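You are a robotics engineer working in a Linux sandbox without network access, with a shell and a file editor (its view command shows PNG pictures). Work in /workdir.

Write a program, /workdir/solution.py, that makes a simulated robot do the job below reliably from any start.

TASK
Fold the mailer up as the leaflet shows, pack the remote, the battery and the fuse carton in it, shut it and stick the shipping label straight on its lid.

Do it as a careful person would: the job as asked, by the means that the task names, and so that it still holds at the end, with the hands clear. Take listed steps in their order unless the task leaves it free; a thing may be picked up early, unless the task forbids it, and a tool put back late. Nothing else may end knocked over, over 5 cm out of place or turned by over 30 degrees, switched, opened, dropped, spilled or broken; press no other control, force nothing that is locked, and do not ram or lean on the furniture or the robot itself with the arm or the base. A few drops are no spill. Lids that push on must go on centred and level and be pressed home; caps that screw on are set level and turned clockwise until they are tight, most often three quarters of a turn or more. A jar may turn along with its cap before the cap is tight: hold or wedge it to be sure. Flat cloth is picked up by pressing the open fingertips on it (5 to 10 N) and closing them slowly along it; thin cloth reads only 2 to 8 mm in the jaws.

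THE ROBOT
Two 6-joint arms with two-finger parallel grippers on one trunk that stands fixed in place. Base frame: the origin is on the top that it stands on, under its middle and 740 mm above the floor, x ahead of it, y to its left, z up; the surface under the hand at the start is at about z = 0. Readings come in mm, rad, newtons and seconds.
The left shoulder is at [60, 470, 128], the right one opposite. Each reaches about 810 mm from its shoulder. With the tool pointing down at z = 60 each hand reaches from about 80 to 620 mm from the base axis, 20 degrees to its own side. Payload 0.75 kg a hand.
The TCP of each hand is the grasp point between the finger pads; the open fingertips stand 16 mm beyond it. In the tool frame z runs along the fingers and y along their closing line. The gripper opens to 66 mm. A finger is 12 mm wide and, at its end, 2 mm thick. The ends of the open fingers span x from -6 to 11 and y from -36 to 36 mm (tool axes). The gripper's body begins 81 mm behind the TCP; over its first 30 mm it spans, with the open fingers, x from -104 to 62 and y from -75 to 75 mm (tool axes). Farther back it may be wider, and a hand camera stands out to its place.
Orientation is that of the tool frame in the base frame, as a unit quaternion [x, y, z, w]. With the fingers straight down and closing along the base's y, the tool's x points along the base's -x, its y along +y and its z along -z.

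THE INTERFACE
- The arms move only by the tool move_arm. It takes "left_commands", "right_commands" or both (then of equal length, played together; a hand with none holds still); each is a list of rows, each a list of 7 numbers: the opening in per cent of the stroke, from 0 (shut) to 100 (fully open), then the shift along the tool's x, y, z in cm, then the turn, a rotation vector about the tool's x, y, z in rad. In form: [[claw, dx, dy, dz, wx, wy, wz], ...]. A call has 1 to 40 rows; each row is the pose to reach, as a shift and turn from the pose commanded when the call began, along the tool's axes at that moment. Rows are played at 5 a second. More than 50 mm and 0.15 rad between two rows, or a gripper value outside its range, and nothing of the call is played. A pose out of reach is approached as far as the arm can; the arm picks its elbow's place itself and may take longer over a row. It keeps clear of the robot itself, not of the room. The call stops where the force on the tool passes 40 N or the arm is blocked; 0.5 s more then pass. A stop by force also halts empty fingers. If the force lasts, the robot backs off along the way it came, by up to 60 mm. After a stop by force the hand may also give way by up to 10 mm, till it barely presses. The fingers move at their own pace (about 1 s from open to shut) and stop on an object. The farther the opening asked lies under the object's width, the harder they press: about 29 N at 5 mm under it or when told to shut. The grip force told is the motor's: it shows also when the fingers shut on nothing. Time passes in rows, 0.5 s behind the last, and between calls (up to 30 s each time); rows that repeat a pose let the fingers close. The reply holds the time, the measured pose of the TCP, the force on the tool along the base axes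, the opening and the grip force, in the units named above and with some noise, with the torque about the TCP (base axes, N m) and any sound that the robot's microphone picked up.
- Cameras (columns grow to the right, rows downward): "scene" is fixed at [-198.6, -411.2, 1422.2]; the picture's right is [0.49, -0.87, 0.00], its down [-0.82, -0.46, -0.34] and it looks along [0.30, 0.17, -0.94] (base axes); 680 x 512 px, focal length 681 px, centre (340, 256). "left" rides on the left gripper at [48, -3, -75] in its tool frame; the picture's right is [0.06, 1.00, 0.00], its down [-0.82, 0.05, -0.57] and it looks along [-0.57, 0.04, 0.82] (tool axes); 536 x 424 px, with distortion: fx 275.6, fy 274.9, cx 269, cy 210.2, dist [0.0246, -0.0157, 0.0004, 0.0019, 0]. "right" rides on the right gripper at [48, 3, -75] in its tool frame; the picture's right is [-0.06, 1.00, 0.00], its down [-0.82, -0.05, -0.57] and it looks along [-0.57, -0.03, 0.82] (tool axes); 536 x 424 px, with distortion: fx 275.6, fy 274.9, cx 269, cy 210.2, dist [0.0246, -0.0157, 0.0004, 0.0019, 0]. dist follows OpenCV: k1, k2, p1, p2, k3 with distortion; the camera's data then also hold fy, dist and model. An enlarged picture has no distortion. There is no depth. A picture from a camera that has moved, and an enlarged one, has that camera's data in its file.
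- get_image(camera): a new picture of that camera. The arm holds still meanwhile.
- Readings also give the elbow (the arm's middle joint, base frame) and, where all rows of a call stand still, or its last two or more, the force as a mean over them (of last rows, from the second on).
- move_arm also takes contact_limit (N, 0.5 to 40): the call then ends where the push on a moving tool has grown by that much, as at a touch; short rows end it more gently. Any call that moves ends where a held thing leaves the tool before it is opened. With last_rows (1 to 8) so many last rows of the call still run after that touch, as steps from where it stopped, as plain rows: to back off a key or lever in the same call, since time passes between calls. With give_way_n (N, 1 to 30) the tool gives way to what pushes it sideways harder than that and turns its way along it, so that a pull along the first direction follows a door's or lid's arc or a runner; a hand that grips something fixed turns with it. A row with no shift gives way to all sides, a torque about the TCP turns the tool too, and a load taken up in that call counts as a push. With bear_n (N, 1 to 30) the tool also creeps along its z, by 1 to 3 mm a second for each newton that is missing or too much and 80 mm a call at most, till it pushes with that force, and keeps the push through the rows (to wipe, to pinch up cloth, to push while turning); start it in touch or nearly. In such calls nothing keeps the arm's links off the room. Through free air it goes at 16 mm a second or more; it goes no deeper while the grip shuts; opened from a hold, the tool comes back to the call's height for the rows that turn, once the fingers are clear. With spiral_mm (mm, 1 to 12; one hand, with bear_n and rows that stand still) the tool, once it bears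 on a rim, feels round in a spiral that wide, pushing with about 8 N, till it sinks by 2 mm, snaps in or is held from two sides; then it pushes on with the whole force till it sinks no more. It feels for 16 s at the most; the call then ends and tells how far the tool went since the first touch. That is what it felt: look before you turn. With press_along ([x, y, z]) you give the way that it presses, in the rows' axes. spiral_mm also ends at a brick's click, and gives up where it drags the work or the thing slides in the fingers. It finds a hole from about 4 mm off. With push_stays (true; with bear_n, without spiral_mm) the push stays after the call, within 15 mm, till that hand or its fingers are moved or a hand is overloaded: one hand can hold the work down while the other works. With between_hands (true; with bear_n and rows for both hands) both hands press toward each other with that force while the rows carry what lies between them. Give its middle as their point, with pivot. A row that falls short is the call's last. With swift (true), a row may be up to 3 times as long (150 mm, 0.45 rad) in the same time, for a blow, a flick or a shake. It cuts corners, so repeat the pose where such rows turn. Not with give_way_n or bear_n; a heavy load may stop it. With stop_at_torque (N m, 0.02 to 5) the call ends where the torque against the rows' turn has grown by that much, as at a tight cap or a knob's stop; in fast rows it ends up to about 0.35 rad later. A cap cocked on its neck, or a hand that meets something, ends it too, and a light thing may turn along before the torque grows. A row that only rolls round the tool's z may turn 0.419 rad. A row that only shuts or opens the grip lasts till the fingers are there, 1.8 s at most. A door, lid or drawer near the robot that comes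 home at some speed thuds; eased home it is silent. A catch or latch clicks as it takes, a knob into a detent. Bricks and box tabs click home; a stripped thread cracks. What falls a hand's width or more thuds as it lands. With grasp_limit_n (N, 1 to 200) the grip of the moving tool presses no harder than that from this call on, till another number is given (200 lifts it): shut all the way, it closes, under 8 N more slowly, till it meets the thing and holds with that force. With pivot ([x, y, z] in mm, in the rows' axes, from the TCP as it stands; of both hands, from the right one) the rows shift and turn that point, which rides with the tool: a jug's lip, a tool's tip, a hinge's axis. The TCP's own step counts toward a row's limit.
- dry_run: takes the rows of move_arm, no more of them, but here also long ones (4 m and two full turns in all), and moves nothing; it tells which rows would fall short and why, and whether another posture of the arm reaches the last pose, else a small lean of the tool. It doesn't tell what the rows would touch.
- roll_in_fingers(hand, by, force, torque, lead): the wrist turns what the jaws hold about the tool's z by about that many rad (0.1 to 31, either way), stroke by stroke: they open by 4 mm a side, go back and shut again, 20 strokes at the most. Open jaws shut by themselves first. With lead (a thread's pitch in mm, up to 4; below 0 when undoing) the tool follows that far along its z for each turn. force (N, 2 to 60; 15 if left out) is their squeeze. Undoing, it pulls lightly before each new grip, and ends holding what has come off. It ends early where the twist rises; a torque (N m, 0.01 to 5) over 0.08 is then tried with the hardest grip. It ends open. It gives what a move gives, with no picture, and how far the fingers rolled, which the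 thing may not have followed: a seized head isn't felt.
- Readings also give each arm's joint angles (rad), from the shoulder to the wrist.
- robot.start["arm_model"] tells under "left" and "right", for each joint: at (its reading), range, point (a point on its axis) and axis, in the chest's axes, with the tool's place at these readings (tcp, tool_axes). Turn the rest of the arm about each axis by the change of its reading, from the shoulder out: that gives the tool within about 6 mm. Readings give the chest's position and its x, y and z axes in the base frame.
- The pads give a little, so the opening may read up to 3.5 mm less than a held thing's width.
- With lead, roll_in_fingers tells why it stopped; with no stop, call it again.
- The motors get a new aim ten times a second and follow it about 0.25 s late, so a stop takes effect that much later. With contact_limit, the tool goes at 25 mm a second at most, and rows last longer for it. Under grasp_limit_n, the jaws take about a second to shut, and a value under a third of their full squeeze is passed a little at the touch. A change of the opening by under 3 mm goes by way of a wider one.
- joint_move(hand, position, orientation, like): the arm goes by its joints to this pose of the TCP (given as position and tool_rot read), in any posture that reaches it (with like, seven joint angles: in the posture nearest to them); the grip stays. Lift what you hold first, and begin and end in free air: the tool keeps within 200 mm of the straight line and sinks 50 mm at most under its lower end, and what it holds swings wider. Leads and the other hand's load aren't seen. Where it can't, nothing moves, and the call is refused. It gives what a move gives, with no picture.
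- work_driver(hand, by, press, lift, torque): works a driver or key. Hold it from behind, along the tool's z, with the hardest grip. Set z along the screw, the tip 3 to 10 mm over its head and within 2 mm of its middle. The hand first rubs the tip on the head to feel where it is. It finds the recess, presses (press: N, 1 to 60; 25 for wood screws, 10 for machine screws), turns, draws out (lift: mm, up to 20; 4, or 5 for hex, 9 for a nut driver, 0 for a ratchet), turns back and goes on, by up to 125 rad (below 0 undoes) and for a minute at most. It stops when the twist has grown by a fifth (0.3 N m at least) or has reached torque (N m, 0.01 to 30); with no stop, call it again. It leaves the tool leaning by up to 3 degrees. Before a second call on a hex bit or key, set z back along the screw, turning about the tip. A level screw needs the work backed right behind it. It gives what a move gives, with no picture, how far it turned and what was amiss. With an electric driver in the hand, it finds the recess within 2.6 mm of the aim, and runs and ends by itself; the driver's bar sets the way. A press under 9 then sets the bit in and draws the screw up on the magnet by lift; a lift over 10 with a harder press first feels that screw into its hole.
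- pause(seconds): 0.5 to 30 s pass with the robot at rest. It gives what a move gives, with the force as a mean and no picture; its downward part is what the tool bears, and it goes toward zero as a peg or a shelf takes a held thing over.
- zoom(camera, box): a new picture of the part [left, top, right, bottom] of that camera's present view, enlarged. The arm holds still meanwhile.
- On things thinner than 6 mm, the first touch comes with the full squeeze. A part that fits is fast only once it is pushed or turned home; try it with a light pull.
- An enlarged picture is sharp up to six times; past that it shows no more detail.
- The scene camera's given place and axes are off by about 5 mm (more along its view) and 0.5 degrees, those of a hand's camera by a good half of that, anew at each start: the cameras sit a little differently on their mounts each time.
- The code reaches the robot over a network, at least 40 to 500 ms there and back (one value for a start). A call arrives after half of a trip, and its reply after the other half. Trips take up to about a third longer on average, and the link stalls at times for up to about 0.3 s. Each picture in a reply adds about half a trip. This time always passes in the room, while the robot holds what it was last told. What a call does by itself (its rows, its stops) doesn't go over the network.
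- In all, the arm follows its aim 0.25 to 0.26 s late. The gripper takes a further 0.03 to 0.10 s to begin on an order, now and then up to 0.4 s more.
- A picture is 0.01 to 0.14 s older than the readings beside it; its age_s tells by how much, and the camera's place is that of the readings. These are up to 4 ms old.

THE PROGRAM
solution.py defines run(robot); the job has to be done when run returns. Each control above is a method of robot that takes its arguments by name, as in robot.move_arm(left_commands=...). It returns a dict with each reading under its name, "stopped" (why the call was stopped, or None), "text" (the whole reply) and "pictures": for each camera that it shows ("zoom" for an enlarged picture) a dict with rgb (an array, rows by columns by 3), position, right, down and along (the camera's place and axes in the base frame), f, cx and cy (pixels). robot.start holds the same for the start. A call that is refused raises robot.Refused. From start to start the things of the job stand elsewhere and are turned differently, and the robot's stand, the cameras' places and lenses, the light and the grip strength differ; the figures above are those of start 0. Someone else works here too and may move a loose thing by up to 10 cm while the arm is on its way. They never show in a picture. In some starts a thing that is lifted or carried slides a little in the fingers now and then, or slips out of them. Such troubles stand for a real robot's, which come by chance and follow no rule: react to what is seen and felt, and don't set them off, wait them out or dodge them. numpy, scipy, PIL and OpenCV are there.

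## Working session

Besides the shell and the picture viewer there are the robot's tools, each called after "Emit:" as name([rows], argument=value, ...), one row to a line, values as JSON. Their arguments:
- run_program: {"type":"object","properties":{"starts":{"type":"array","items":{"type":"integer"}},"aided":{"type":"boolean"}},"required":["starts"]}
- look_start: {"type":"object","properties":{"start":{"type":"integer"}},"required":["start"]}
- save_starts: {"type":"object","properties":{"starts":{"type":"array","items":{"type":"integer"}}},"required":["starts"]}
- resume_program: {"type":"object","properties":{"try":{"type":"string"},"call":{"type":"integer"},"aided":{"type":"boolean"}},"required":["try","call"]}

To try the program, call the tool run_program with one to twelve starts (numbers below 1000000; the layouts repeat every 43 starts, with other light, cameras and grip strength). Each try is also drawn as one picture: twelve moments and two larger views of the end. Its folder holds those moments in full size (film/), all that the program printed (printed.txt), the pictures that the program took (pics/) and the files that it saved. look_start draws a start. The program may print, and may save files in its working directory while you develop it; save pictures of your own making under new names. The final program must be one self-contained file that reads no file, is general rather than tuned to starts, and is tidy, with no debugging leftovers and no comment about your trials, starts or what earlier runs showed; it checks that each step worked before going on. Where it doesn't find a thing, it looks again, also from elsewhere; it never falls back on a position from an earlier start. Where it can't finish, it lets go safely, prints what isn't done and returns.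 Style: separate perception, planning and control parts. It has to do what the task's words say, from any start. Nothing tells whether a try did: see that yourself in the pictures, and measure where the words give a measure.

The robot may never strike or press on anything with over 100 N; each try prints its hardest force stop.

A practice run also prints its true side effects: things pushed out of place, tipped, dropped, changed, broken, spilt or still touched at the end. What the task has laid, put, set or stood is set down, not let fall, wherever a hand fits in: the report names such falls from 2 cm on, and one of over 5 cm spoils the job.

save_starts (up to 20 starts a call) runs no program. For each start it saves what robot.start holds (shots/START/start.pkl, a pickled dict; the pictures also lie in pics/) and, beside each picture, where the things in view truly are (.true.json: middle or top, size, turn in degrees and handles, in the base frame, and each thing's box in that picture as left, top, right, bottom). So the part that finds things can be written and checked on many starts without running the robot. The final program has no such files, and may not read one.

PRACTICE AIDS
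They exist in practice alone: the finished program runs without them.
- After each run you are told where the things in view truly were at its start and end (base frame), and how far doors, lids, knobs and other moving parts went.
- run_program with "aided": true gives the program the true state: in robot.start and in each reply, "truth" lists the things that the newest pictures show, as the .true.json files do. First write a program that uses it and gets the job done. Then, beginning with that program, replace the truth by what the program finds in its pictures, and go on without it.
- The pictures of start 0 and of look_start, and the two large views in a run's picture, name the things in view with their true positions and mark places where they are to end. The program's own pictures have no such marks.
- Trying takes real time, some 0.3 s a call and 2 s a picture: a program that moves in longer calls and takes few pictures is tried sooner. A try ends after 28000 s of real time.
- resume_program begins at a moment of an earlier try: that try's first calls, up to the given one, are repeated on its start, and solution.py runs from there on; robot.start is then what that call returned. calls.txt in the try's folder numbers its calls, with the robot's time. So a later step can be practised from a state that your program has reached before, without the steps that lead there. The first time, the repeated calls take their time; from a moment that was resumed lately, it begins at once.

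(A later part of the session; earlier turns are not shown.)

```bash
cd /workdir && cat src/50_job.py
```

```text
# ======================================================================
# The job: look, do the next step, look whether it worked
# ======================================================================
class Job:
    TRIES = 4

    def __init__(self, robot):
        self.rig, self.tries, self.rounds = Rig(robot), Counter(), []
        self.mailer = self.label = self.fixed = self.load = self.pinch = None
        self.items, self.packed, self.views = {}, {}, []

    def count(self, *what, most=TRIES):
        self.tries[what] += 1
        if self.tries[what] > most:
            raise CannotGoOn('this kept failing: ' + ' '.join(what).replace('_', ' '))

    def persist(self, stage):
        """Does a stage. After a blocked move the hands get clear, and the stage goes on from what is seen then."""
        while True:
            with suppress(Blocked):
                return stage()
            self.count('move the hands', most=6)
            with suppress(Blocked):
                self.get_clear()
                if self.fixed:
                    self.observe(self.mailer)

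    def get_clear(self):
        with suppress(Blocked):
            if self.load:
                self.set_down(*self.load)
        self.rig.let_go()

    @property
    def room(self):
        return furnish(self.fixed, self.items, self.label)

    def go_home(self):
        self.rig.move({hand: [HOME.on_side_of(hand).placed(self.station)] for hand in HANDS}, FAST, 0.73, by_joints=True)

    @property
    def from_home(self):
        station = self.station
        return max(np.linalg.norm(self.rig[hand].aim.frame.p - HOME.on_side_of(hand).placed(station).frame.p) for hand in HANDS)

    @property
    def station(self):
        """The frame nearest to the mailer's in which both hands have room to stand by."""
        here = pose_of(self.mailer.frame)
        poses = np.r_[[here], STATIONS] if abs(wrap(here[2] - BEST_STATION[2])) < 0.7 else STATIONS
        slack = self.fixed.slack({hand: [HOME.on_side_of(hand)] for hand in HANDS}, poses)
        return on_table(*poses[np.argmin(np.linalg.norm((poses - here)[:, :2], axis=1) + np.abs(poses[:, 2] - BEST_STATION[2])
                                         + 50 * np.maximum(-5 - slack, 0))])

    # ---- Looking
    def look_from(self, ways, frame):
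        views = []
        for w in ways:
            self.rig.move({hand: [w.on_side_of(hand).placed(frame)] for hand in HANDS}, FAST, learn=0.4 * (w is not HOME))
            views += [self.rig.look(hand) for hand in HANDS]
        return views

    def calibrate(self, views):
        """Learns the arms' errors from views of the flat mailer, and with them its exact place."""
        rig = self.rig
        self.rounds.append([])
        for _ in range(2):
            found = [(view, locate_camera(view, self.mailer.frame)) for view in views]
            self.rounds[-1] = [(view.hand, view.q, *place) for view, place in found if place]
            models, shift = fit_arms(self.rounds, {hand: rig[hand].mount for hand in HANDS})
            self.mailer = Mailer(shift @ self.mailer.frame)
            for hand, arm in rig.arms.items():
                arm.model, arm.aim = models[hand], Way(models[hand].frame(arm.wanted), arm.aim.opening)
            for view in views:
                view.frame = rig[view.hand].camera(view.q)
            if len(self.rounds[-1]) > 0.8 * len(views):
                break

    def survey(self):
        """Finds the mailer, the items, the label and the free table."""
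        rig, middle = self.rig, on_table(*BEST_STATION)
        views, overviews = [], []
        for w in SURVEY:
            views += self.look_from([w], middle)
            if w in (SURVEY[0], SURVEY[-1]):
                overviews.append(rig.overview())
        for hand, arm in rig.arms.items():
            arm.mount = fit_mount([view for view in views if view.hand == hand], arm.mount, STROKE)
        for view in views:
            rig.hide_fingers(view)
        blank = next(filter(None, map(find_blank, overviews + [rig.scene] + views)), None)
        if blank is None:
            raise CannotGoOn('the mailer is not to be seen')
        self.mailer = Mailer(blank)
        self.calibrate(views)
        located = next(filter(None, (locate_camera(view, self.mailer.frame, 0.15) for view in overviews)), None)
        for view in overviews + [rig.scene] if located else ():
            view.frame = located[0]
        views += overviews
        self.items = {name: self.search(name, views) for name in ITEMS}
        self.label = self.search('label', views + [rig.scene])
        self.fixed = rig.room = fixtures(clear_table(views + [rig.scene]), self.mailer, self.items, self.label)

    def search(self, name, views, near=None, not_at=()):
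        """A thing's rough frame; more views from elsewhere are added till it shows."""
        for w in [None, *WIDE_SURVEY]:
            if w:
                self.go_home()
                views += self.look_from([w], on_table(*BEST_STATION)) + [self.rig.overview()]
                self.go_home()
            frame = search_thing(views, name, near, not_at)
            if frame:
                return frame
        raise CannotGoOn(f'the {name} is not to be seen')

    def look_closely(self, hand, name, rough, height, camera):
        """A thing's exact frame, or None, from a hand's camera over where it was last seen."""
        viewpoint = best_viewpoint(with_mailer(self.room, self.mailer), hand, rough.p, height, camera)
        if np.linalg.norm(viewpoint.frame.p - self.rig[hand].frame.p) > 200:
            self.rig.swing(hand, near_shoulder(hand, viewpoint, 220))
        self.rig.swing(hand, viewpoint)
        return find_thing(self.rig.look(hand), name, rough.p)

    def withdraw(self, hand):
        aim = self.rig[hand].aim
        self.rig.move({hand: [aim.but(max(110 - aim.frame.p[2], 0)), near_shoulder(hand, aim, 220)]}, FAST)
        self.go_home()

    def observe(self, expected):
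        """Sees from both hands where the mailer stands and how far its creases are folded."""
        before, self.mailer = self.mailer, expected
        for _ in range(3):
            if self.from_home > 30:
                self.go_home()
            self.views = [self.rig.look(hand) for hand in HANDS]
            self.mailer, doubt = fit_mailer(self.views, expected.changed(self.mailer.frame), before)
            if doubt < SURE and self.from_home < 45:
                return
            if doubt > SURE and before.angles['front'] < WALL_STILL_UP:
                self.mailer = before = before.changed(find_blank(self.rig.overview()))
        if doubt > 4 * SURE:
            raise CannotGoOn('the mailer is not to be made out')

    # ---- Items
    def find_item(self, name):
        """Looks at an item from closer and closer, till it is where it was last seen. Gives the best grip on it."""
        height, close, missed, hand = FAR_LOOK, CLOSE_LOOK, [], None
        while True:
            self.count('look at the', name, most=24)
            last = self.items[name]
            hand, frame, *_ = best_item_grip(with_mailer(self.room, self.mailer), name, last, hand)
            seen = self.look_closely(hand, name, frame, height, frame.yaw / DEG + 90)
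            if seen:
                self.items[name] = seen = seen if np.cos(seen.yaw - frame.yaw) > 0 else seen @ HALF_TURN
                grip = best_item_grip(with_mailer(self.room, self.mailer), name, seen, hand)
                if grip[0] != hand:
                    self.withdraw(hand)
                elif height == close and np.linalg.norm(seen.p - last.p) < 15 and grip[1] is seen:
                    return grip
            elif height < FAR_LOOK:
                close += 20
            else:
                self.withdraw(hand)
                missed_before = [place for place in missed if np.linalg.norm(place - last.p) < 20]
                missed.append(last.p)
                self.items[name] = self.search(name, [self.rig.overview()], missed[0], missed_before)
            height = close if seen else FAR_LOOK

    def pick_up(self, name):
        """Grips an item and lifts it a little. Gives the hand, the item's frame on the table and the hand's lean."""
        rig, squeeze, failed = self.rig, ITEMS[name][0] - 5, 0
        while True:
            self.count('pick up the', name, most=9)
            hand, frame, lean, slack = self.find_item(name)
            grip = item_grip(name, lean).placed(frame)
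            if not rig.has_room(hand, [grip.but(35), grip]):
                slack = -np.inf
            if slack < 4 * failed and self.nudge(hand, name, slack - 12 * failed):
                continue
            rig.perform([({hand: [grip.but(35)]}, dict(speed=FAST, learn=0.4, by_joints=True)), ({hand: [grip]}, dict(speed=60, within=8)),
                         ({hand: [grip.but(0, squeeze)]}, {}), ({hand: [grip.but(32, squeeze)]}, dict(speed=100))])
            if self.holds(hand, name):
                self.load = hand, name, lean, frame
                return hand, frame, lean
            failed += 1
            if rig[hand].aim.opening == squeeze and rig[hand].width > squeeze + 1:
                rig.perform([({hand: [grip.but(2, squeeze)] + [grip.but(2)] * 3 + [grip.but(60)]}, dict(speed=100))])

    def nudge(self, looking, name, slack):
        """Pushes an item out of a tight spot, unless that is tighter still than gripping it there."""
        options = nudges(with_mailer(self.room, self.mailer), name, self.items[name])[3 * self.tries['nudge the', name]:]
        if options[0][0] < 4 * slack:
            return False
        self.count('nudge the', name, most=6)
        self.withdraw(looking)
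        _, hand, ways, pushed = next((option for option in options[:40] if self.rig.has_room(*option[1:3])), options[0])
        self.rig.perform([({hand: [near_shoulder(hand, ways[0], 220), ways[0]]}, dict(speed=FAST, by_joints=True)), ({hand: ways[1:]}, dict(speed=70))])
        self.withdraw(hand)
        self.items[name] = pushed
        return True

    def holds(self, hand, name):
        return -4.2 < self.rig[hand].width - ITEMS[name][0] < 3

    def set_down(self, hand, name, lean, place):
        grip = item_grip(name, lean).but(opening=ITEMS[name][0] - 5).placed(place)
        self.rig.move({hand: [grip.but(30)]})
        with suppress(Blocked):
            self.rig.move({hand: [grip.but(0.5)]}, speed=60)
        self.items[name], self.load = place, None
        self.rig.move({hand: [self.rig[hand].aim.but(opening=grip.opening + 20)]})
        self.withdraw(hand)

    def clear_items(self, wanted):
        """Sets aside the items that lie where these points have to go."""
        for name in self.items:
            if self.room.only(name).gaps(wanted).min() < 14:
                hand, frame, lean = self.pick_up(name)
                place = parking_place(with_mailer(self.room, self.mailer), name, hand, frame, lean, wanted[wanted[:, 2] < 35])
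                self.set_down(hand, name, lean, place)

    def put_in(self, name):
        """Carries an item into the box. Gives its place there if the hand kept hold of it all the way."""
        rig, place = self.rig, packing_place(name, self.packed)
        hand, origin, lean = self.pick_up(name)
        way_in, down, way_out = ([w.placed(self.mailer.frame) for w in ways] for ways in packing_ways(name, hand, lean, place))
        lifted = near_shoulder(hand, rig[hand].aim, 110)
        rig.move({hand: [lifted]})
        rig.swing(hand, way_in[0])
        if not self.holds(hand, name):
            self.load = None
            return None
        try:
            rig.move({hand: way_in[1:]}, learn=0.3)
            rig.move({hand: down[:1]}, speed=90, learn=0.3, within=8)
            rig.move({hand: down[1:]}, speed=40)
        except Blocked:
            rig.move({hand: way_in[::-1]})
            rig.swing(hand, lifted)
            return self.set_down(hand, name, lean, origin)
        held, self.load = self.holds(hand, name), None
        rig.move({hand: way_out[:1]})
        rig.move({hand: way_out[1:]})
        return place if held else None

    def pack(self):
        fixed = self.room.without(*ITEMS)
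        if not self.packed:
            self.slide_to(best_station(fixed, last_steps(fixed, self.mailer, self.items, self.label)), 25)
        while self.items:
            name = next(iter(self.items))
            self.count('pack the', name)
            place = self.put_in(name)
            self.observe(self.mailer)
            place = find_in_box(self.views, self.mailer, name) or place
            if place:
                self.packed[name] = place
                del self.items[name]
        self.mailer.done.add('packed')

    # ---- Folding
    def slide_to(self, goal, within=12):
        """Moves the mailer to a pose, after the items that are in its way or in that of the coming steps."""
        while np.linalg.norm(wrap((pose_of(self.mailer.frame) - goal) / (1000, 1000, 1)) * (1000, 1000, 150)) > within:
            self.count('slide the mailer', most=20)
            mailer, flat = self.mailer, self.mailer.angles['front'] < WALL_STILL_UP
            path = slide_path(self.room, mailer, goal)
            fixed = self.room.without(*ITEMS)
            end, moves = cage(fixed, path) if flat else tow(fixed, mailer, path)
            if end < 1:
                return
            later = [carried(swept(choices[0]), goal[None])[0] for choices, _ in coming_steps(mailer, 9 * flat)]
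            self.clear_items(np.concatenate([*carried(mailer.points(), path), *(swept(ways) for ways, _ in moves), *later]))
            self.rig.perform(moves)
            self.observe(mailer.changed(on_table(*path[end])))

    def set_up(self):
        """Brings the flat mailer to where both arms can work on it, and calibrates them there."""
        self.go_home()
        self.slide_to(best_station(self.room.without(*ITEMS), coming_steps(self.mailer)))
        pose = pose_of(self.station)[None]
        ways = [w for w in CLOSE_SURVEY if w is HOME or self.room.slack({hand: [w.on_side_of(hand)] for hand in HANDS}, pose)[0] > 0]
        self.calibrate(self.look_from(ways, self.station))

    def best_plan(self, pose):
        fixed = self.room.without(*ITEMS)
        return max(((fixed.slack(plan.ways(), pose[None])[0], plan) for plan in next_plans(self.mailer)), key=lambda pair: pair[0])

    def do_step(self, step):
        slack, plan = self.best_plan(pose_of(self.mailer.frame))
        if slack < 0 and step is not press_lid and self.mailer.angles['lid'] < 30:
            goal = best_station(self.room.without(*ITEMS), coming_steps(self.mailer))
            if self.best_plan(goal)[0] > slack + 5:
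                self.slide_to(goal)
                slack, plan = self.best_plan(pose_of(self.mailer.frame))
        self.count(step.__name__, plan.hand)
        was_up = self.mailer.angles['outer', SIDE[plan.hand]] > SIDE_UP
        self.clear_items(self.mailer.frame(swept(plan.ways())))
        self.rig.clicks = 0
        made = self.rig.perform(plan.moves, self.mailer.frame)
        unheard = step is roll_side and self.rig.clicks < 2
        self.observe(self.mailer.changed(None, plan.result, plan.done if made and not unheard else ()))
        if unheard and self.mailer.angles['outer', SIDE[plan.hand]] > SIDE_UP and was_up:
            self.mailer = self.mailer.changed(None, plan.result, plan.done)

    def fold(self):
        while step := next_step(self.mailer)[0]:
            self.do_step(step)

    # ---- The label
    def find_label(self):
        """Looks at the label closely. Gives the hand that did."""
        while True:
            self.count('look at the label', most=8)
            hand = min(HANDS, key=lambda hand: np.linalg.norm(self.label.p - SHOULDER[hand]))
            seen = self.look_closely(hand, 'label', self.label, 100 + 10 * self.tries['look at the label',], -90 * SIDE[hand])
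            if seen:
                self.label = seen
                return hand
            self.withdraw(hand)
            self.label = self.search('label', [self.rig.overview()], self.label.p)

    def peel(self):
        """Pinches the label's free end and draws it off the feeder."""
        rig, refused = self.rig, []
        while True:
            looking = self.find_label()
            for _, hand, grip, turns in label_options(self.room, self.label, self.mailer):
                near, pinch, off = ([w.placed(self.label) for w in ways] for ways in peel_label(*grip))
                if (hand, grip) not in refused and rig.has_room(hand, near + pinch + off):
                    break
            else:
                raise CannotGoOn('no hand can get at the label')
            if hand != looking:
                self.withdraw(looking)
            try:
                rig.swing(hand, near[0].but(20), near[0], learn=0.5)
                rig.move({hand: [near[1].but(30)]}, learn=0.5)
                rig.move({hand: near[1:]}, learn=0.4, within=7)
                break
            except Blocked:
                refused.append((hand, grip))
                rig.let_go()
                self.withdraw(hand)
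        self.pinch = hand, grip, turns
        rig.move({hand: pinch}, speed=35)
        if rig[hand].width > 4:  # the upper finger has caught on the feeder
            for opening in (rig[hand].width + 4, 0):
                rig.move({hand: [pinch[-1].but(4, opening)]})
        rig.move({hand: off}, speed=40)
        rig.move({hand: [off[-1].but(50)]})

    def label_slip(self, hand, grip):
        """Shows the hand to the other's camera. Gives how the label has slipped in the fingers, or None if it isn't seen."""
        rig, box = self.rig, self.mailer.frame
        shown, expected = show_label(hand, *grip[1:])
        rig.swing(hand, shown.but(20).placed(box), shown.placed(box))
        expected = rig[hand].frame @ shown.frame.inverse() @ expected
        seen = SLABS['label'].fit(rig.look(OTHER[hand]), expected, (12, 6, 3))
        return seen and seen.inverse() @ expected

    def label_on_lid(self):
        """The label's frame on the lid, as seen from where it should be, or None."""
        target = self.mailer.frame @ label_place(self.mailer.angles)
        found = next(filter(None, (SLABS['label'].fit(view, target, (14, 7, 3)) for view in self.views)), None)
        return found and target.inverse() @ found

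    def stick(self):
        """Lays the label on the lid; again and lower, if it clings to the finger."""
        while not self.label_on_lid():
            if not self.pinch:
                self.peel()
            hand, grip, turns = self.pinch
            slip, laid = self.label_slip(hand, grip), self.tries['lay the label',]
            if not slip:
                lying = search_thing([self.rig.overview()], 'label', self.label.p)
                if lying and np.linalg.norm(lying.p - self.label.p) < 30:
                    self.pinch = None
                    self.go_home()
                    continue
                if laid:
                    break
            self.count('lay the label')
            plan, box = label_plan(self.mailer, hand, grip, turns, slip or Frame()), self.mailer.frame.shifted(-1.5 * laid * UP)
            self.rig.swing(hand, plan.ways()[hand][0].but(30).placed(box))
            self.rig.perform(plan.moves, box)
            self.observe(self.mailer)
        self.go_home()
        self.mailer.done.add('label laid')

    def inspect(self):
        label = self.label_on_lid()
        if not label or abs(label.yaw) > 5 * DEG:
            raise CannotGoOn('the label is not seen to lie straight on the lid')


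def run(robot):
    job = Job(robot)
    stages = [(job.survey, 'finding the things'), (job.set_up, 'placing the mailer'), (job.fold, 'folding the mailer'),
              (job.pack, 'packing the items'), (job.fold, 'shutting the lid'), (job.stick, 'sticking the label on'),
              (job.fold, 'pressing the label down'), (job.inspect, 'checking the parcel')]
    for i, (stage, _) in enumerate(stages):
        try:
            job.persist(stage)
        except (CannotGoOn, robot.Refused) as reason:
            print(f'Stopped: {reason}. Not done: {", ".join(name for _, name in stages[i:])}.')
            job.get_clear()
            return
```

```bash
cd /workdir && cat src/40_control.py; cat exp/dev2.py; cat exp/m.py
```

```text
# ======================================================================
# Control
# ======================================================================
class Blocked(Exception):
    """A force, or the end of their reach, stopped the hands."""


class CannotGoOn(Exception):
    """The job can't be finished."""


class Arm:
    """Turns true hand frames into commands, allowing for the joints' errors, friction and give."""
    PLAY = vec(2.8, 16, 9.2, 3.3, 4, 3.3) / 1000
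    STIFFNESS = vec(170, 270, 320, 65, 200, 50) * 1000
    ENDS = vec(-3.03, -1.79, 0.05, -3.03, -1.81, -3.03), vec(3.03, 1.21, 3.08, 3.03, 2.18, 3.03)

    def __init__(self, hand, reply):
        self.hand, self.model = hand, ArmModel(hand)
        self.read(reply)
        self.mount = self.told_mount = (self.tcp @ Frame(TIP)).inverse() @ View(reply['pictures'][hand]).frame
        self.sent = self.tcp
        self.aim = Way(self.frame, min(self.width, STROKE))
        self.wanted, self.lean, self.bias = self.q, np.zeros(6), np.zeros(6)

    def read(self, reply):
        self.tcp = Frame(reply[self.hand + '_position'], Rotation.from_quat(reply[self.hand + '_tool_rot']).as_matrix())
        self.q = inverse(self.hand, self.tcp)
        self.width = reply[self.hand + '_width']

    @property
    def frame(self):
        return self.model.frame(self.q)

    def command(self, way):
        q = self.model.angles(way.frame)
        give = np.zeros(6)
        if way.push.any():
            here = forward(self.hand, q)(TIP)
            levers = np.array([forward(self.hand, q + d)(TIP) - here for d in np.eye(6) * 1e-4]) / 1e-4
            give = levers @ way.push / self.STIFFNESS
        pressing_in_place = way.push.any() and np.allclose(q, self.wanted, atol=1e-6)
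        self.lean = np.clip(self.lean + (q - self.wanted) / 0.0015, -1, 1) * (not pressing_in_place)
        self.wanted = q
        out = np.linalg.norm((way.frame((0, 0, -150)) - SHOULDER[self.hand])[:2])
        sag = vec(0, (400 - out) * 3e-5, 0, 0, 0, 0)
        return forward(self.hand, np.clip(q + self.lean * self.PLAY + give + sag - self.bias, *self.ENDS))

    def camera(self, q):
        return self.model.frame(q) @ self.model.camera_turn @ self.mount

    def by_joints(self, ways, room):
        """The same ways with others between them, so that each joint turns evenly."""
        route = [self.aim]
        for goal in ways:
            ends = route[-1].frame, goal.frame
            a, b = map(self.model.angles, ends)
            count = int(np.abs(b - a).max() / 0.14) + 2
            for q, z in zip(np.linspace(a, b, count)[1:-1], np.linspace(ends[0].p[2], ends[1].p[2], count)[1:-1]):
                frame = self.model.frame(q)
                route.append(room.cleared(Way(frame.shifted(UP * max(z - frame.p[2], 0)), goal.opening)))
            route.append(goal)
        return route[1:]

    def rest(self):
        """The command that leaves the joints where they are, with no pull against their friction."""
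        self.lean = np.zeros(6)
        return self.command(self.aim)

    def rows(self, commands):
        steps = [(self.sent.inverse() @ w.frame, np.clip(w.opening / STROKE, 0, 1) * 100) for w in commands]
        return [[float(x) for x in (claw, *step.p / 10, *rot_vector(step.R))] for step, claw in steps]


ROW_LIMITS = vec(49, 0.146)


def step_size(a, b, limits):
    step = a.frame.inverse() @ b.frame
    return max(vec(np.linalg.norm(step.p), np.linalg.norm(rot_vector(step.R))) / limits)


def rows_between(last, goal, limits):
    return max(1, int(np.ceil(max(step_size(last[hand], goal[hand], limits) for hand in HANDS) - 0.02)))


class Rig:
    """Both arms, the cameras and the microphone."""

    def __init__(self, robot):
        self.robot, self.clicks, self.room = robot, 0, Room()
        self.arms = {hand: Arm(hand, robot.start) for hand in HANDS}
        self.scene = View(robot.start['pictures']['scene'])

    def __getitem__(self, hand):
        return self.arms[hand]

    def commands(self, ways, speed, turn):
        """Each hand's commanded frame and opening, row by row."""
        rows, legs = [], max(map(len, ways.values()), default=1)
        for i in range(legs):
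            last = {hand: self[hand].aim for hand in HANDS}
            goal = {hand: ways[hand][i] if i < len(ways.get(hand, ())) else last[hand] for hand in HANDS}
            count = rows_between(last, goal, (speed / 5, turn / 5))
            eased = [count - 0.45, count - 0.13] if i == legs - 1 and rows_between(last, goal, (9, 0.04)) > count else []
            for k in vec(*range(1, count), *eased, count) / count:
                rows.append({})
                for hand, arm in self.arms.items():
                    a, b = last[hand], goal[hand]
                    arm.aim = Way(a.frame.toward(b.frame, k), b.opening, a.push + (b.push - a.push) * k)
                    rows[-1][hand] = Way(arm.command(arm.aim) if hand in ways else arm.rest(), b.opening)
        return rows

    def within_limits(self, rows):
        """The row last sent and these, with others between them where a step is longer than the robot takes."""
        fine = [{hand: Way(self[hand].sent, 0) for hand in HANDS}]
        for row in rows:
            last, parts = fine[-1], rows_between(fine[-1], row, ROW_LIMITS)
            fine += [{hand: Way(last[hand].frame.toward(w.frame, (i + 1) / parts), w.opening) for hand, w in row.items()}
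                     for i in range(parts)]
        return fine

    def play(self, rows):
        """Plays the rows. Where a call ends early for a harmless reason, the next one takes up from there."""
        while rows:
            rows = self.within_limits(rows)
            reply = self.robot.move_arm(**{hand + '_commands': self[hand].rows([row[hand] for row in rows[1:41]]) for hand in HANDS})
            self.clicks += (reply.get('heard') or '').count('click')
            let_go = re.search(r'stopped in row (\d+).*left the tool', reply['text'])
            short = re.findall(r'(left|right) hand out of reach.*?row (\d+).*?short by ([\d.]+) mm and ([\d.]+) rad', reply['text'])
            played = max(1, int(let_go[1]) - 1) if let_go else int(short[0][1]) if short else min(40, len(rows) - 1)
            missed = {hand: max(vec(float(shift), float(turn)) / ROW_LIMITS) for hand, _, shift, turn in short}
            for hand, arm in self.arms.items():
                arm.read(reply)
                before, last = rows[played - 1][hand], rows[played][hand]
                share = min(missed.get(hand, 0) / max(step_size(before, last, ROW_LIMITS), 1e-6), 1)
                arm.sent = arm.tcp if reply['stopped'] else last.frame.toward(before.frame, share)
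            if (reply['stopped'] and not let_go) or max(missed.values(), default=0) > 0.45:
                for arm in self.arms.values():
                    arm.wanted, arm.aim = arm.q, Way(arm.frame, arm.aim.opening)
                raise Blocked(reply['stopped'] or 'a pose is out of reach')
            rows = rows[played + 1:]

    def move(self, ways, speed=160, turn=0.68, learn=0, wait=0, by_joints=False, till_clicks=np.inf, within=np.inf):
        """Takes the hands through their ways together, at mm and rad a second; learns that share of the final error."""
        if self.clicks >= till_clicks:
            return
        if by_joints:
            ways = {hand: self[hand].by_joints(some, self.room) for hand, some in ways.items()}
        self.play(self.commands(ways, speed, turn))
        for arm in map(self.arms.get, ways):
            if np.linalg.norm(arm.frame.p - arm.aim.frame.p) > within:
                raise Blocked(f'the {arm.hand} hand missed its place')
            if not arm.aim.push.any():
                arm.bias += learn * np.clip(arm.q - arm.wanted, -0.015, 0.015)
        if wait:
            self.play(self.commands({}, speed, turn) * int(wait * 5))

    def perform(self, moves, frame=Frame()):
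        """Makes the moves and tells whether all were made. Blocked hands that have pushed on nothing yet go back as they came."""
        trail = [{hand: [self[hand].aim] for hand in HANDS}]
        try:
            for ways, how in moves:
                placed = {hand: [w.placed(frame) for w in some] for hand, some in ways.items()}
                self.move(placed, **how)
                trail.append(placed)
            return True
        except Blocked:
            if any(w.push.any() for ways in trail for some in ways.values() for w in some):
                self.let_go()
                return False
        for ways in reversed(trail):
            self.move({hand: some[::-1] for hand, some in ways.items()}, by_joints=True)
        return False

    def has_room(self, hand, ways):
        """Whether the robot would let a hand go through these ways, and a little nearer to its body still."""
        arm = self[hand]
        route = arm.by_joints([near_shoulder(hand, ways[0], 220)], self.room)[::-2][::-1]
        route += [w.placed(Frame(4 * unit((SHOULDER[hand] - w.frame.p) * (1, 1, 0)))) for w in ways]
        rows = arm.rows([Way(forward(hand, arm.model.angles(w.frame)), w.opening) for w in route])
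        return "robot's body" not in self.robot.dry_run(**{hand + '_commands': rows})['text']

    def swing(self, hand, *ways, learn=0):
        """Takes one hand through free air, if need be by a detour on which it can turn freely."""
        try:
            self.move({hand: ways}, FAST, 0.73, learn, by_joints=True)
        except Blocked:
            detour = [near_shoulder(hand, w, max(w.frame.p[2], 170)) for w in (self[hand].aim, ways[0])]
            self.move({hand: [*detour, *ways]}, FAST, 0.73, learn, by_joints=True)

    def let_go(self):
        """Both hands ease off, open a little and rise; one by one and away from their shoulders, if that is refused."""
        def rising(hand, out):
            here = Way(self[hand].frame, min(self[hand].width + 12, STROKE))
            clear = here.placed(Frame(out * unit((here.frame.p - SHOULDER[hand]) * (1, 1, 0)))).but(out)
            return [clear] * 3 + [clear.but(max(170 - clear.frame.p[2], 0))]

        try:
            self.move({hand: rising(hand, 0) for hand in HANDS}, 80)
        except Blocked:
            for hand in HANDS:
                with suppress(Blocked):
                    self.move({hand: rising(hand, 20)}, 80)

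    def look(self, hand):
        """A view from a hand's camera, with the frame that it truly has."""
        arm = self[hand]
        view = View(self.robot.get_image(camera=hand)['pictures'][hand])
        view.hand, view.q = hand, inverse(hand, view.frame @ arm.told_mount.inverse() @ Frame(-TIP))
        view.frame = arm.camera(view.q)
        if arm.mount is not arm.told_mount:
            self.hide_fingers(view)
        return view

    def hide_fingers(self, view):
        arm = self[view.hand]
        for finger in both_fingers(FINGER, arm.width):
            view.hide((view.frame @ arm.mount.inverse())(finger))

    def overview(self):
        """The scene camera's view of the table, enlarged."""
        at = self.scene.project(corners((-60, 700), (-600, 600), [0]))
        height, width = self.scene.free.shape
        box = [int(x) for x in (*np.maximum(at.min(0), 0), *np.minimum(at.max(0), (width, height)))]
        return View(self.robot.zoom(camera='scene', box=box)['pictures']['zoom'], self.scene.frame)




# ---------------- development only ----------------
import pickle, os, sys, time, types, traceback
np.set_printoptions(precision=1, suppress=True, linewidth=200)
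TRUE_NAMES = {'front': 'front wall', 'back': 'back wall', 'lid': 'lid', 'tuck': 'tuck flap'}
for _s, _w in ((1, 'right'), (-1, 'left')):
    for _k, _n in (('outer', 'outer wall'), ('rim', 'wall top'), ('inner', 'inner wall'), ('back ear', 'back ear'), ('front ear', 'front ear'), ('wing', 'lid wing')):
        TRUE_NAMES[_k, _s] = f'{_w} {_n}'
def short(n): return n[0].upper() if isinstance(n, str) else ''.join(w[0] for w in n[0].split()) + ('R' if n[1] > 0 else 'L')
def fmt(A, lim=2.5): return ' '.join(f'{short(n)}{a:.0f}' for n, a in A.items() if abs(a) > lim)
def fpose(F): return f'({F.p[0]:.0f},{F.p[1]:.0f},{F.yaw / DEG:.1f})'
def start_no(): return int(re.search(r'start(\d+)', os.getcwd())[1])
def true_angles(T):
    A = {}
    if 'mailer' in T and T['mailer']['tilt'] < 2:
        R = rot_z(T['mailer']['yaw'] * DEG)
        for n, child, sign in (('front', 'front ear', -1), ('back', 'back ear', 1), ('lid', 'wing', 1)):
            for s in (1, -1):
                t = T.get('mailer ' + TRUE_NAMES[child, s])
                if t: a = np.array(t['axis']) @ R * -s * sign; A[n] = np.arctan2(a[2], a[1] * sign) / DEG; A[n] += 360 * (A[n] < -90)
        if 'mailer back wall' in T: A['back'] = T['mailer back wall']['now']
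        if 'lid' in A:
            if 'back' in A: A['lid'] -= A['back']
            elif 'mailer lid' in T: A['back'] = A['lid'] - T['mailer lid']['now']
            else: del A['lid']
    return {**A, **{n: T['mailer ' + w]['now'] for n, w in TRUE_NAMES.items() if 'mailer ' + w in T}}
def chain_known(n, A): n = PANELS[n][0]; return n == 'floor' or (n in A and chain_known(n, A))
def true_pose(T, A):
    P, Q = [], []
    for n, w in TRUE_NAMES.items():
        if 'mailer ' + w in T and chain_known(n, A):
            u, v = PANELS[n][1]
            if not isinstance(n, str): v = {'back ear': 95, 'front ear': -95, 'wing': 186}.get(n[0], 0)
            P.append(panel_frame(n, A)((u, v, 1.5))[:2]); Q.append(T['mailer ' + w]['pivot'][:2])
    if 'mailer' in T:
        t = T['mailer']; F = on_table(*t['centre'][:2], t['yaw'] * DEG)
        for u in (-60, 60): P.append((u, 0)); Q.append(F((u, 0, 0))[:2])
    if len(P) < 2: return None
    P, Q = np.array(P) @ (1, 1j), np.array(Q) @ (1, 1j)
    a = np.angle(((Q - Q.mean()) * (P - P.mean()).conj()).sum()); c = Q.mean() - P.mean() * np.exp(1j * a)
    return on_table(c.real, c.imag, a)
class Spy:
    def __init__(s, robot):
        s._r, s.start, s.Refused, s.n, s.log, s.t = robot, robot.start, robot.Refused, 0, [], 0
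        s.T, s.fresh, s.G = {}, {}, None; s.keep('start', {}, robot.start)
    def keep(s, name, k, r):
        new = {t['name']: t for t in r.get('truth') or []}
        if name == 'move_arm': s.fresh = {}
        s.T.update(new); s.fresh.update(new); s.t = r.get('time_s', s.t); s.last = r if 'left_force' in r else s.last
        pics = {c: {a: b for a, b in p.items() if a != 'rgb'} for c, p in r['pictures'].items()} if name in ('start', 'get_image', 'zoom') else {}
        s.log.append((s.n, name, k if name != 'move_arm' else None, {**{a: r[a] for a in r if a != 'pictures'}, 'pictures': pics}))
    def __getattr__(s, name):
        def f(**k):
            r = getattr(s._r, name)(**k); s.n += 1; s.keep(name, k, r)
            if name in ('move_arm', 'pause'):
                extra = [l[:150] for l in r['text'].split('\n') if l and not l.startswith(('left_', 'right_', 'chest', 'time_s', 'left joints', 'right joints', 'stops so far'))]
                if extra: say('   >>', s.n, extra)
            if name == 'dry_run' and 'short' in r['text']: say('   dry', s.n, r['text'][28:130])
            return r
        return f
def say(*a):
    print(*a, file=OUT, flush=True); print(*a, file=MOVES, flush=True)
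def caller():
    f = sys._getframe(2)
    while f.f_code.co_name in ('hold', 'leave', 'swing'): f = f.f_back
    return f'{f.f_code.co_name}:{f.f_lineno}'
TAGS, DATA = {}, []
_go, _move, _perform, _look, _real_fit = Plan.go, Rig.move, Rig.perform, Rig.look, fit_mailer
def go(p, *a, **k): _go(p, *a, **k); TAGS[id(p.moves[-1][1])] = (p.moves[-1], caller())
def move(rig, ways, *a, tag=None, **k):
    tag = tag or caller()
    try: _move(rig, ways, *a, **k)
    finally:
        M = JOB.mailer.frame if JOB.mailer else Frame(); o = f'#{SPY.n} {SPY.t:.0f}s {tag}'
        for h in ways:
            arm = rig[h]; o += f' {h[0]}{M.local(arm.frame.p).round().astype(int)} e{(M.R.T @ (arm.frame.p - arm.aim.frame.p))} F{(M.R.T @ SPY.last[h + "_force"]).round().astype(int)} w{arm.width:.0f}'
        t = SPY.fresh.get('mailer')
        print(re.sub(r'\[ ', '[', re.sub(' +', ' ', o)), '|', f"{t['centre']} {t['yaw']:.0f} t{t['tilt']}".replace('.0', '') if t else '', fmt(true_angles(SPY.fresh)), file=MOVES, flush=True)
def perform(rig, moves, frame=Frame()):
    return _perform(rig, [(ways, dict(how, tag=TAGS.get(id(how), (0, 'slide'))[1])) for ways, how in moves], frame)
def look(rig, hand):
    v = _look(rig, hand); v.n = SPY.n
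    DATA.append(('view', SPY.n, hand, v.frame, v.q, rig[hand].mount, rig[hand].width, caller())); return v
Plan.go, Rig.move, Rig.perform, Rig.look = go, move, perform, look
def full_truth(guess):
    A = true_angles(SPY.fresh); F = true_pose(SPY.fresh, A)
    return guess.changed(SPY.G @ F, A) if F and SPY.G else None
def fit_mailer(views, expected, before):
    t = time.process_time(); got, doubt = _real_fit(views, expected, before); true = full_truth(got)
    DATA.append(('mailer', [v.n for v in views], *(m and m.changed() for m in (expected, before, true, got)), set(true_angles(SPY.fresh))))
    o = f'  #{SPY.n} {SPY.t:.0f}s {fpose(got.frame)} d{fpose(expected.frame.inverse() @ got.frame)} ' + fmt({n: a for n, a in got.angles.items() if max(abs(a - before.angles[n]), abs(a - expected.angles[n])) > 2.5}, -1)
    if true:
        D, bad = true.frame.inverse() @ got.frame, fmt({n: a - true.angles[n] for n, a in got.angles.items() if n[0] not in ('rim', 'inner') or abs(a - true.angles[n]) > 9}, 4.5)
        if bad or np.linalg.norm(D.p) > 2 or abs(D.yaw) > 0.015: o += f' ERR{fpose(D)} ' + bad
    say(o + f' doubt{doubt:.2f}' * int(doubt > 0.025)); return got, doubt
def off_truth(name, F):
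    t = SPY.T.get('shipping label' if name == 'label' else name)
    if F is None: return 'NONE'
    if not t or not SPY.G: return fpose(F)
    D = (SPY.G @ on_table(*t['centre'][:2], t['yaw'] * DEG)).inverse() @ F
    return 'err' + fpose(on_table(*D.p[:2], D.yaw if name == 'label' else wrap(2 * D.yaw) / 2))
def wrap_call(owner, name, after=None, before=None):
    f = getattr(owner, name) if owner else globals()[name]
    def g(*a, **k):
        if before: before(*a)
        r = f(*a, **k)
        if after: after(r, *a)
        return r
    setattr(owner, name, g) if owner else globals().__setitem__(name, g)
def gauge(r, job, views):
    F = true_pose(SPY.fresh, dict.fromkeys(PANELS, 0))
    if F: SPY.G = job.mailer.frame @ F.inverse()
    say('calib', len(job.rounds[-1]), '/', len(views), fpose(job.mailer.frame), 'gauge', F and fpose(F.inverse() @ job.mailer.frame))
def checkpoint(tag):
    robot, JOB.rig.robot = JOB.rig.robot, None
    os.makedirs('ck', exist_ok=True); d = {k: v for k, v in JOB.__dict__.items() if not callable(v) or k == 'label'}; d['rig'] = {k: v for k, v in JOB.rig.__dict__.items() if k not in ('scene', 'room')}
    if not os.path.exists('ck/fixed.pkl'):
        sc = View.__new__(View); sc.__dict__.update({k: v for k, v in JOB.rig.scene.__dict__.items() if k in ('focal', 'centre', 'dist', 'frame', 'free')})
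        pickle.dump((JOB.fixed, sc), open('ck/fixed.pkl', 'wb'))
    del d['fixed']; pickle.dump((d, SPY.G, SPY.T), open(f'ck/{SPY.n}.pkl', 'wb')); JOB.rig.robot = robot
    say(f'@{SPY.n} {tag}')
def in_box():
    F = true_pose(SPY.T, {})
    return ' '.join(f"{k[:3]}{F.local(t['centre']).round()} {wrap(t['yaw'] * DEG - F.yaw) / DEG:.0f} t{t.get('tilt')}" for k, t in SPY.T.items() if k in (*ITEMS, 'shipping label')).replace('.', '') if F else ''
wrap_call(Job, 'calibrate', gauge)
wrap_call(Job, 'survey', lambda r, j: say('survey', *(n[:3] + ' ' + off_truth(n, F) for n, F in {**j.items, 'label': j.label}.items())))
wrap_call(Job, 'do_step', before=lambda j, step: checkpoint(step.__name__))
wrap_call(Job, 'slide_to', before=lambda j, goal, *a: say('  slide to', goal * (1, 1, 1 / DEG)))
wrap_call(Job, 'count', before=lambda j, *w: w[-1] in HANDS and say('  by', w[-1], f'slack {j.best_plan(pose_of(j.mailer.frame))[0]:.0f}'))
wrap_call(Job, 'get_clear', before=lambda j: say('  GET CLEAR', j.load and j.load[1]))
for _n in ('set_up', 'pack', 'stick', 'inspect'): wrap_call(Job, _n, (lambda r, j: say('  ', in_box())) if _n == 'pack' else None, lambda j, n=_n: checkpoint(n))
wrap_call(None, 'find_thing', lambda r, v, n, near: say(f'  #{SPY.n} saw', n, off_truth(n, r)))
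wrap_call(None, 'parking_place', lambda r, room, n, *a: say('  park', n, fpose(r)))
wrap_call(None, 'label_options', lambda r, *a: say('  label', r and (round(r[0][0]), r[0][1:])))
wrap_call(None, 'find_in_box', lambda r, v, m, n: say('  in box', n, r and fpose(r)))
wrap_call(None, 'nudges', lambda r, room, n, *a: say('  nudge', n, round(r[0][0])))
wrap_call(SLABS['label'], 'fit', lambda r, v, f, *a: (DATA.append(('label', v.n, f, r)), say('  label fit', r and fpose(f.inverse() @ r))))
_run, _Job = run, Job
def limited(count): return lambda j, *w, most=None: count(j, *w, most=min(most or MOST, 3 * MOST + 2))
MOST = 2
def run(robot):
    global SPY, JOB, OUT, MOVES, Job, VARIANT
    mod = sys.modules['sol'] = types.ModuleType('sol')
    for n, c in list(globals().items()):
        if isinstance(c, type) and c.__module__ in (Spy.__module__, 'sol') and c is not Spy: c.__module__ = 'sol'; setattr(mod, c.__name__, c)
    SPY, OUT, MOVES, t0, VARIANT = Spy(robot), open('out.txt', 'w'), open('moves.txt', 'w'), time.time(), start_no()
    if RESUME:
        d, SPY.G, SPY.T = pickle.load(open(f'/workdir/runs/{RESUME[0]}/ck/{RESUME[1]}.pkl', 'rb')); SPY.n = RESUME[1]
        JOB, rig = _Job.__new__(_Job), Rig.__new__(Rig); rig.__dict__.update(d['rig']); JOB.__dict__.update(d); JOB.rig, rig.robot = rig, SPY
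        JOB.fixed, rig.scene = pickle.load(open(f'/workdir/runs/{RESUME[0]}/ck/fixed.pkl', 'rb')); JOB.tries.clear(); rig.room = JOB.fixed; JOB.__dict__.setdefault('pinch', None)
    else: JOB = _Job(SPY)
    for n in ('survey', 'set_up', 'fold', 'pack', 'stick', 'inspect'):
        if n not in STAGES: setattr(JOB, n, lambda: None)
    Job = lambda robot: JOB
    _Job.count = limited(_Job.count)
    try: _run(SPY)
    except Exception: say(*[f'{f.name}:{f.lineno}' for f in traceback.extract_tb(sys.exc_info()[2])[-5:]], repr(sys.exc_info()[1])[:200]); print('CRASH')
    finally:
        Job = _Job
        say(f'END {SPY.t:.0f}s real {time.time() - t0:.0f}s', fmt(true_angles(SPY.T)), '|', in_box())
        pickle.dump((SPY.log, DATA, SPY.G), open('log.pkl', 'wb')); print('\n' * 1990)
RESUME, STAGES = None, 'survey set_up fold pack stick inspect'
MOST = 3
```

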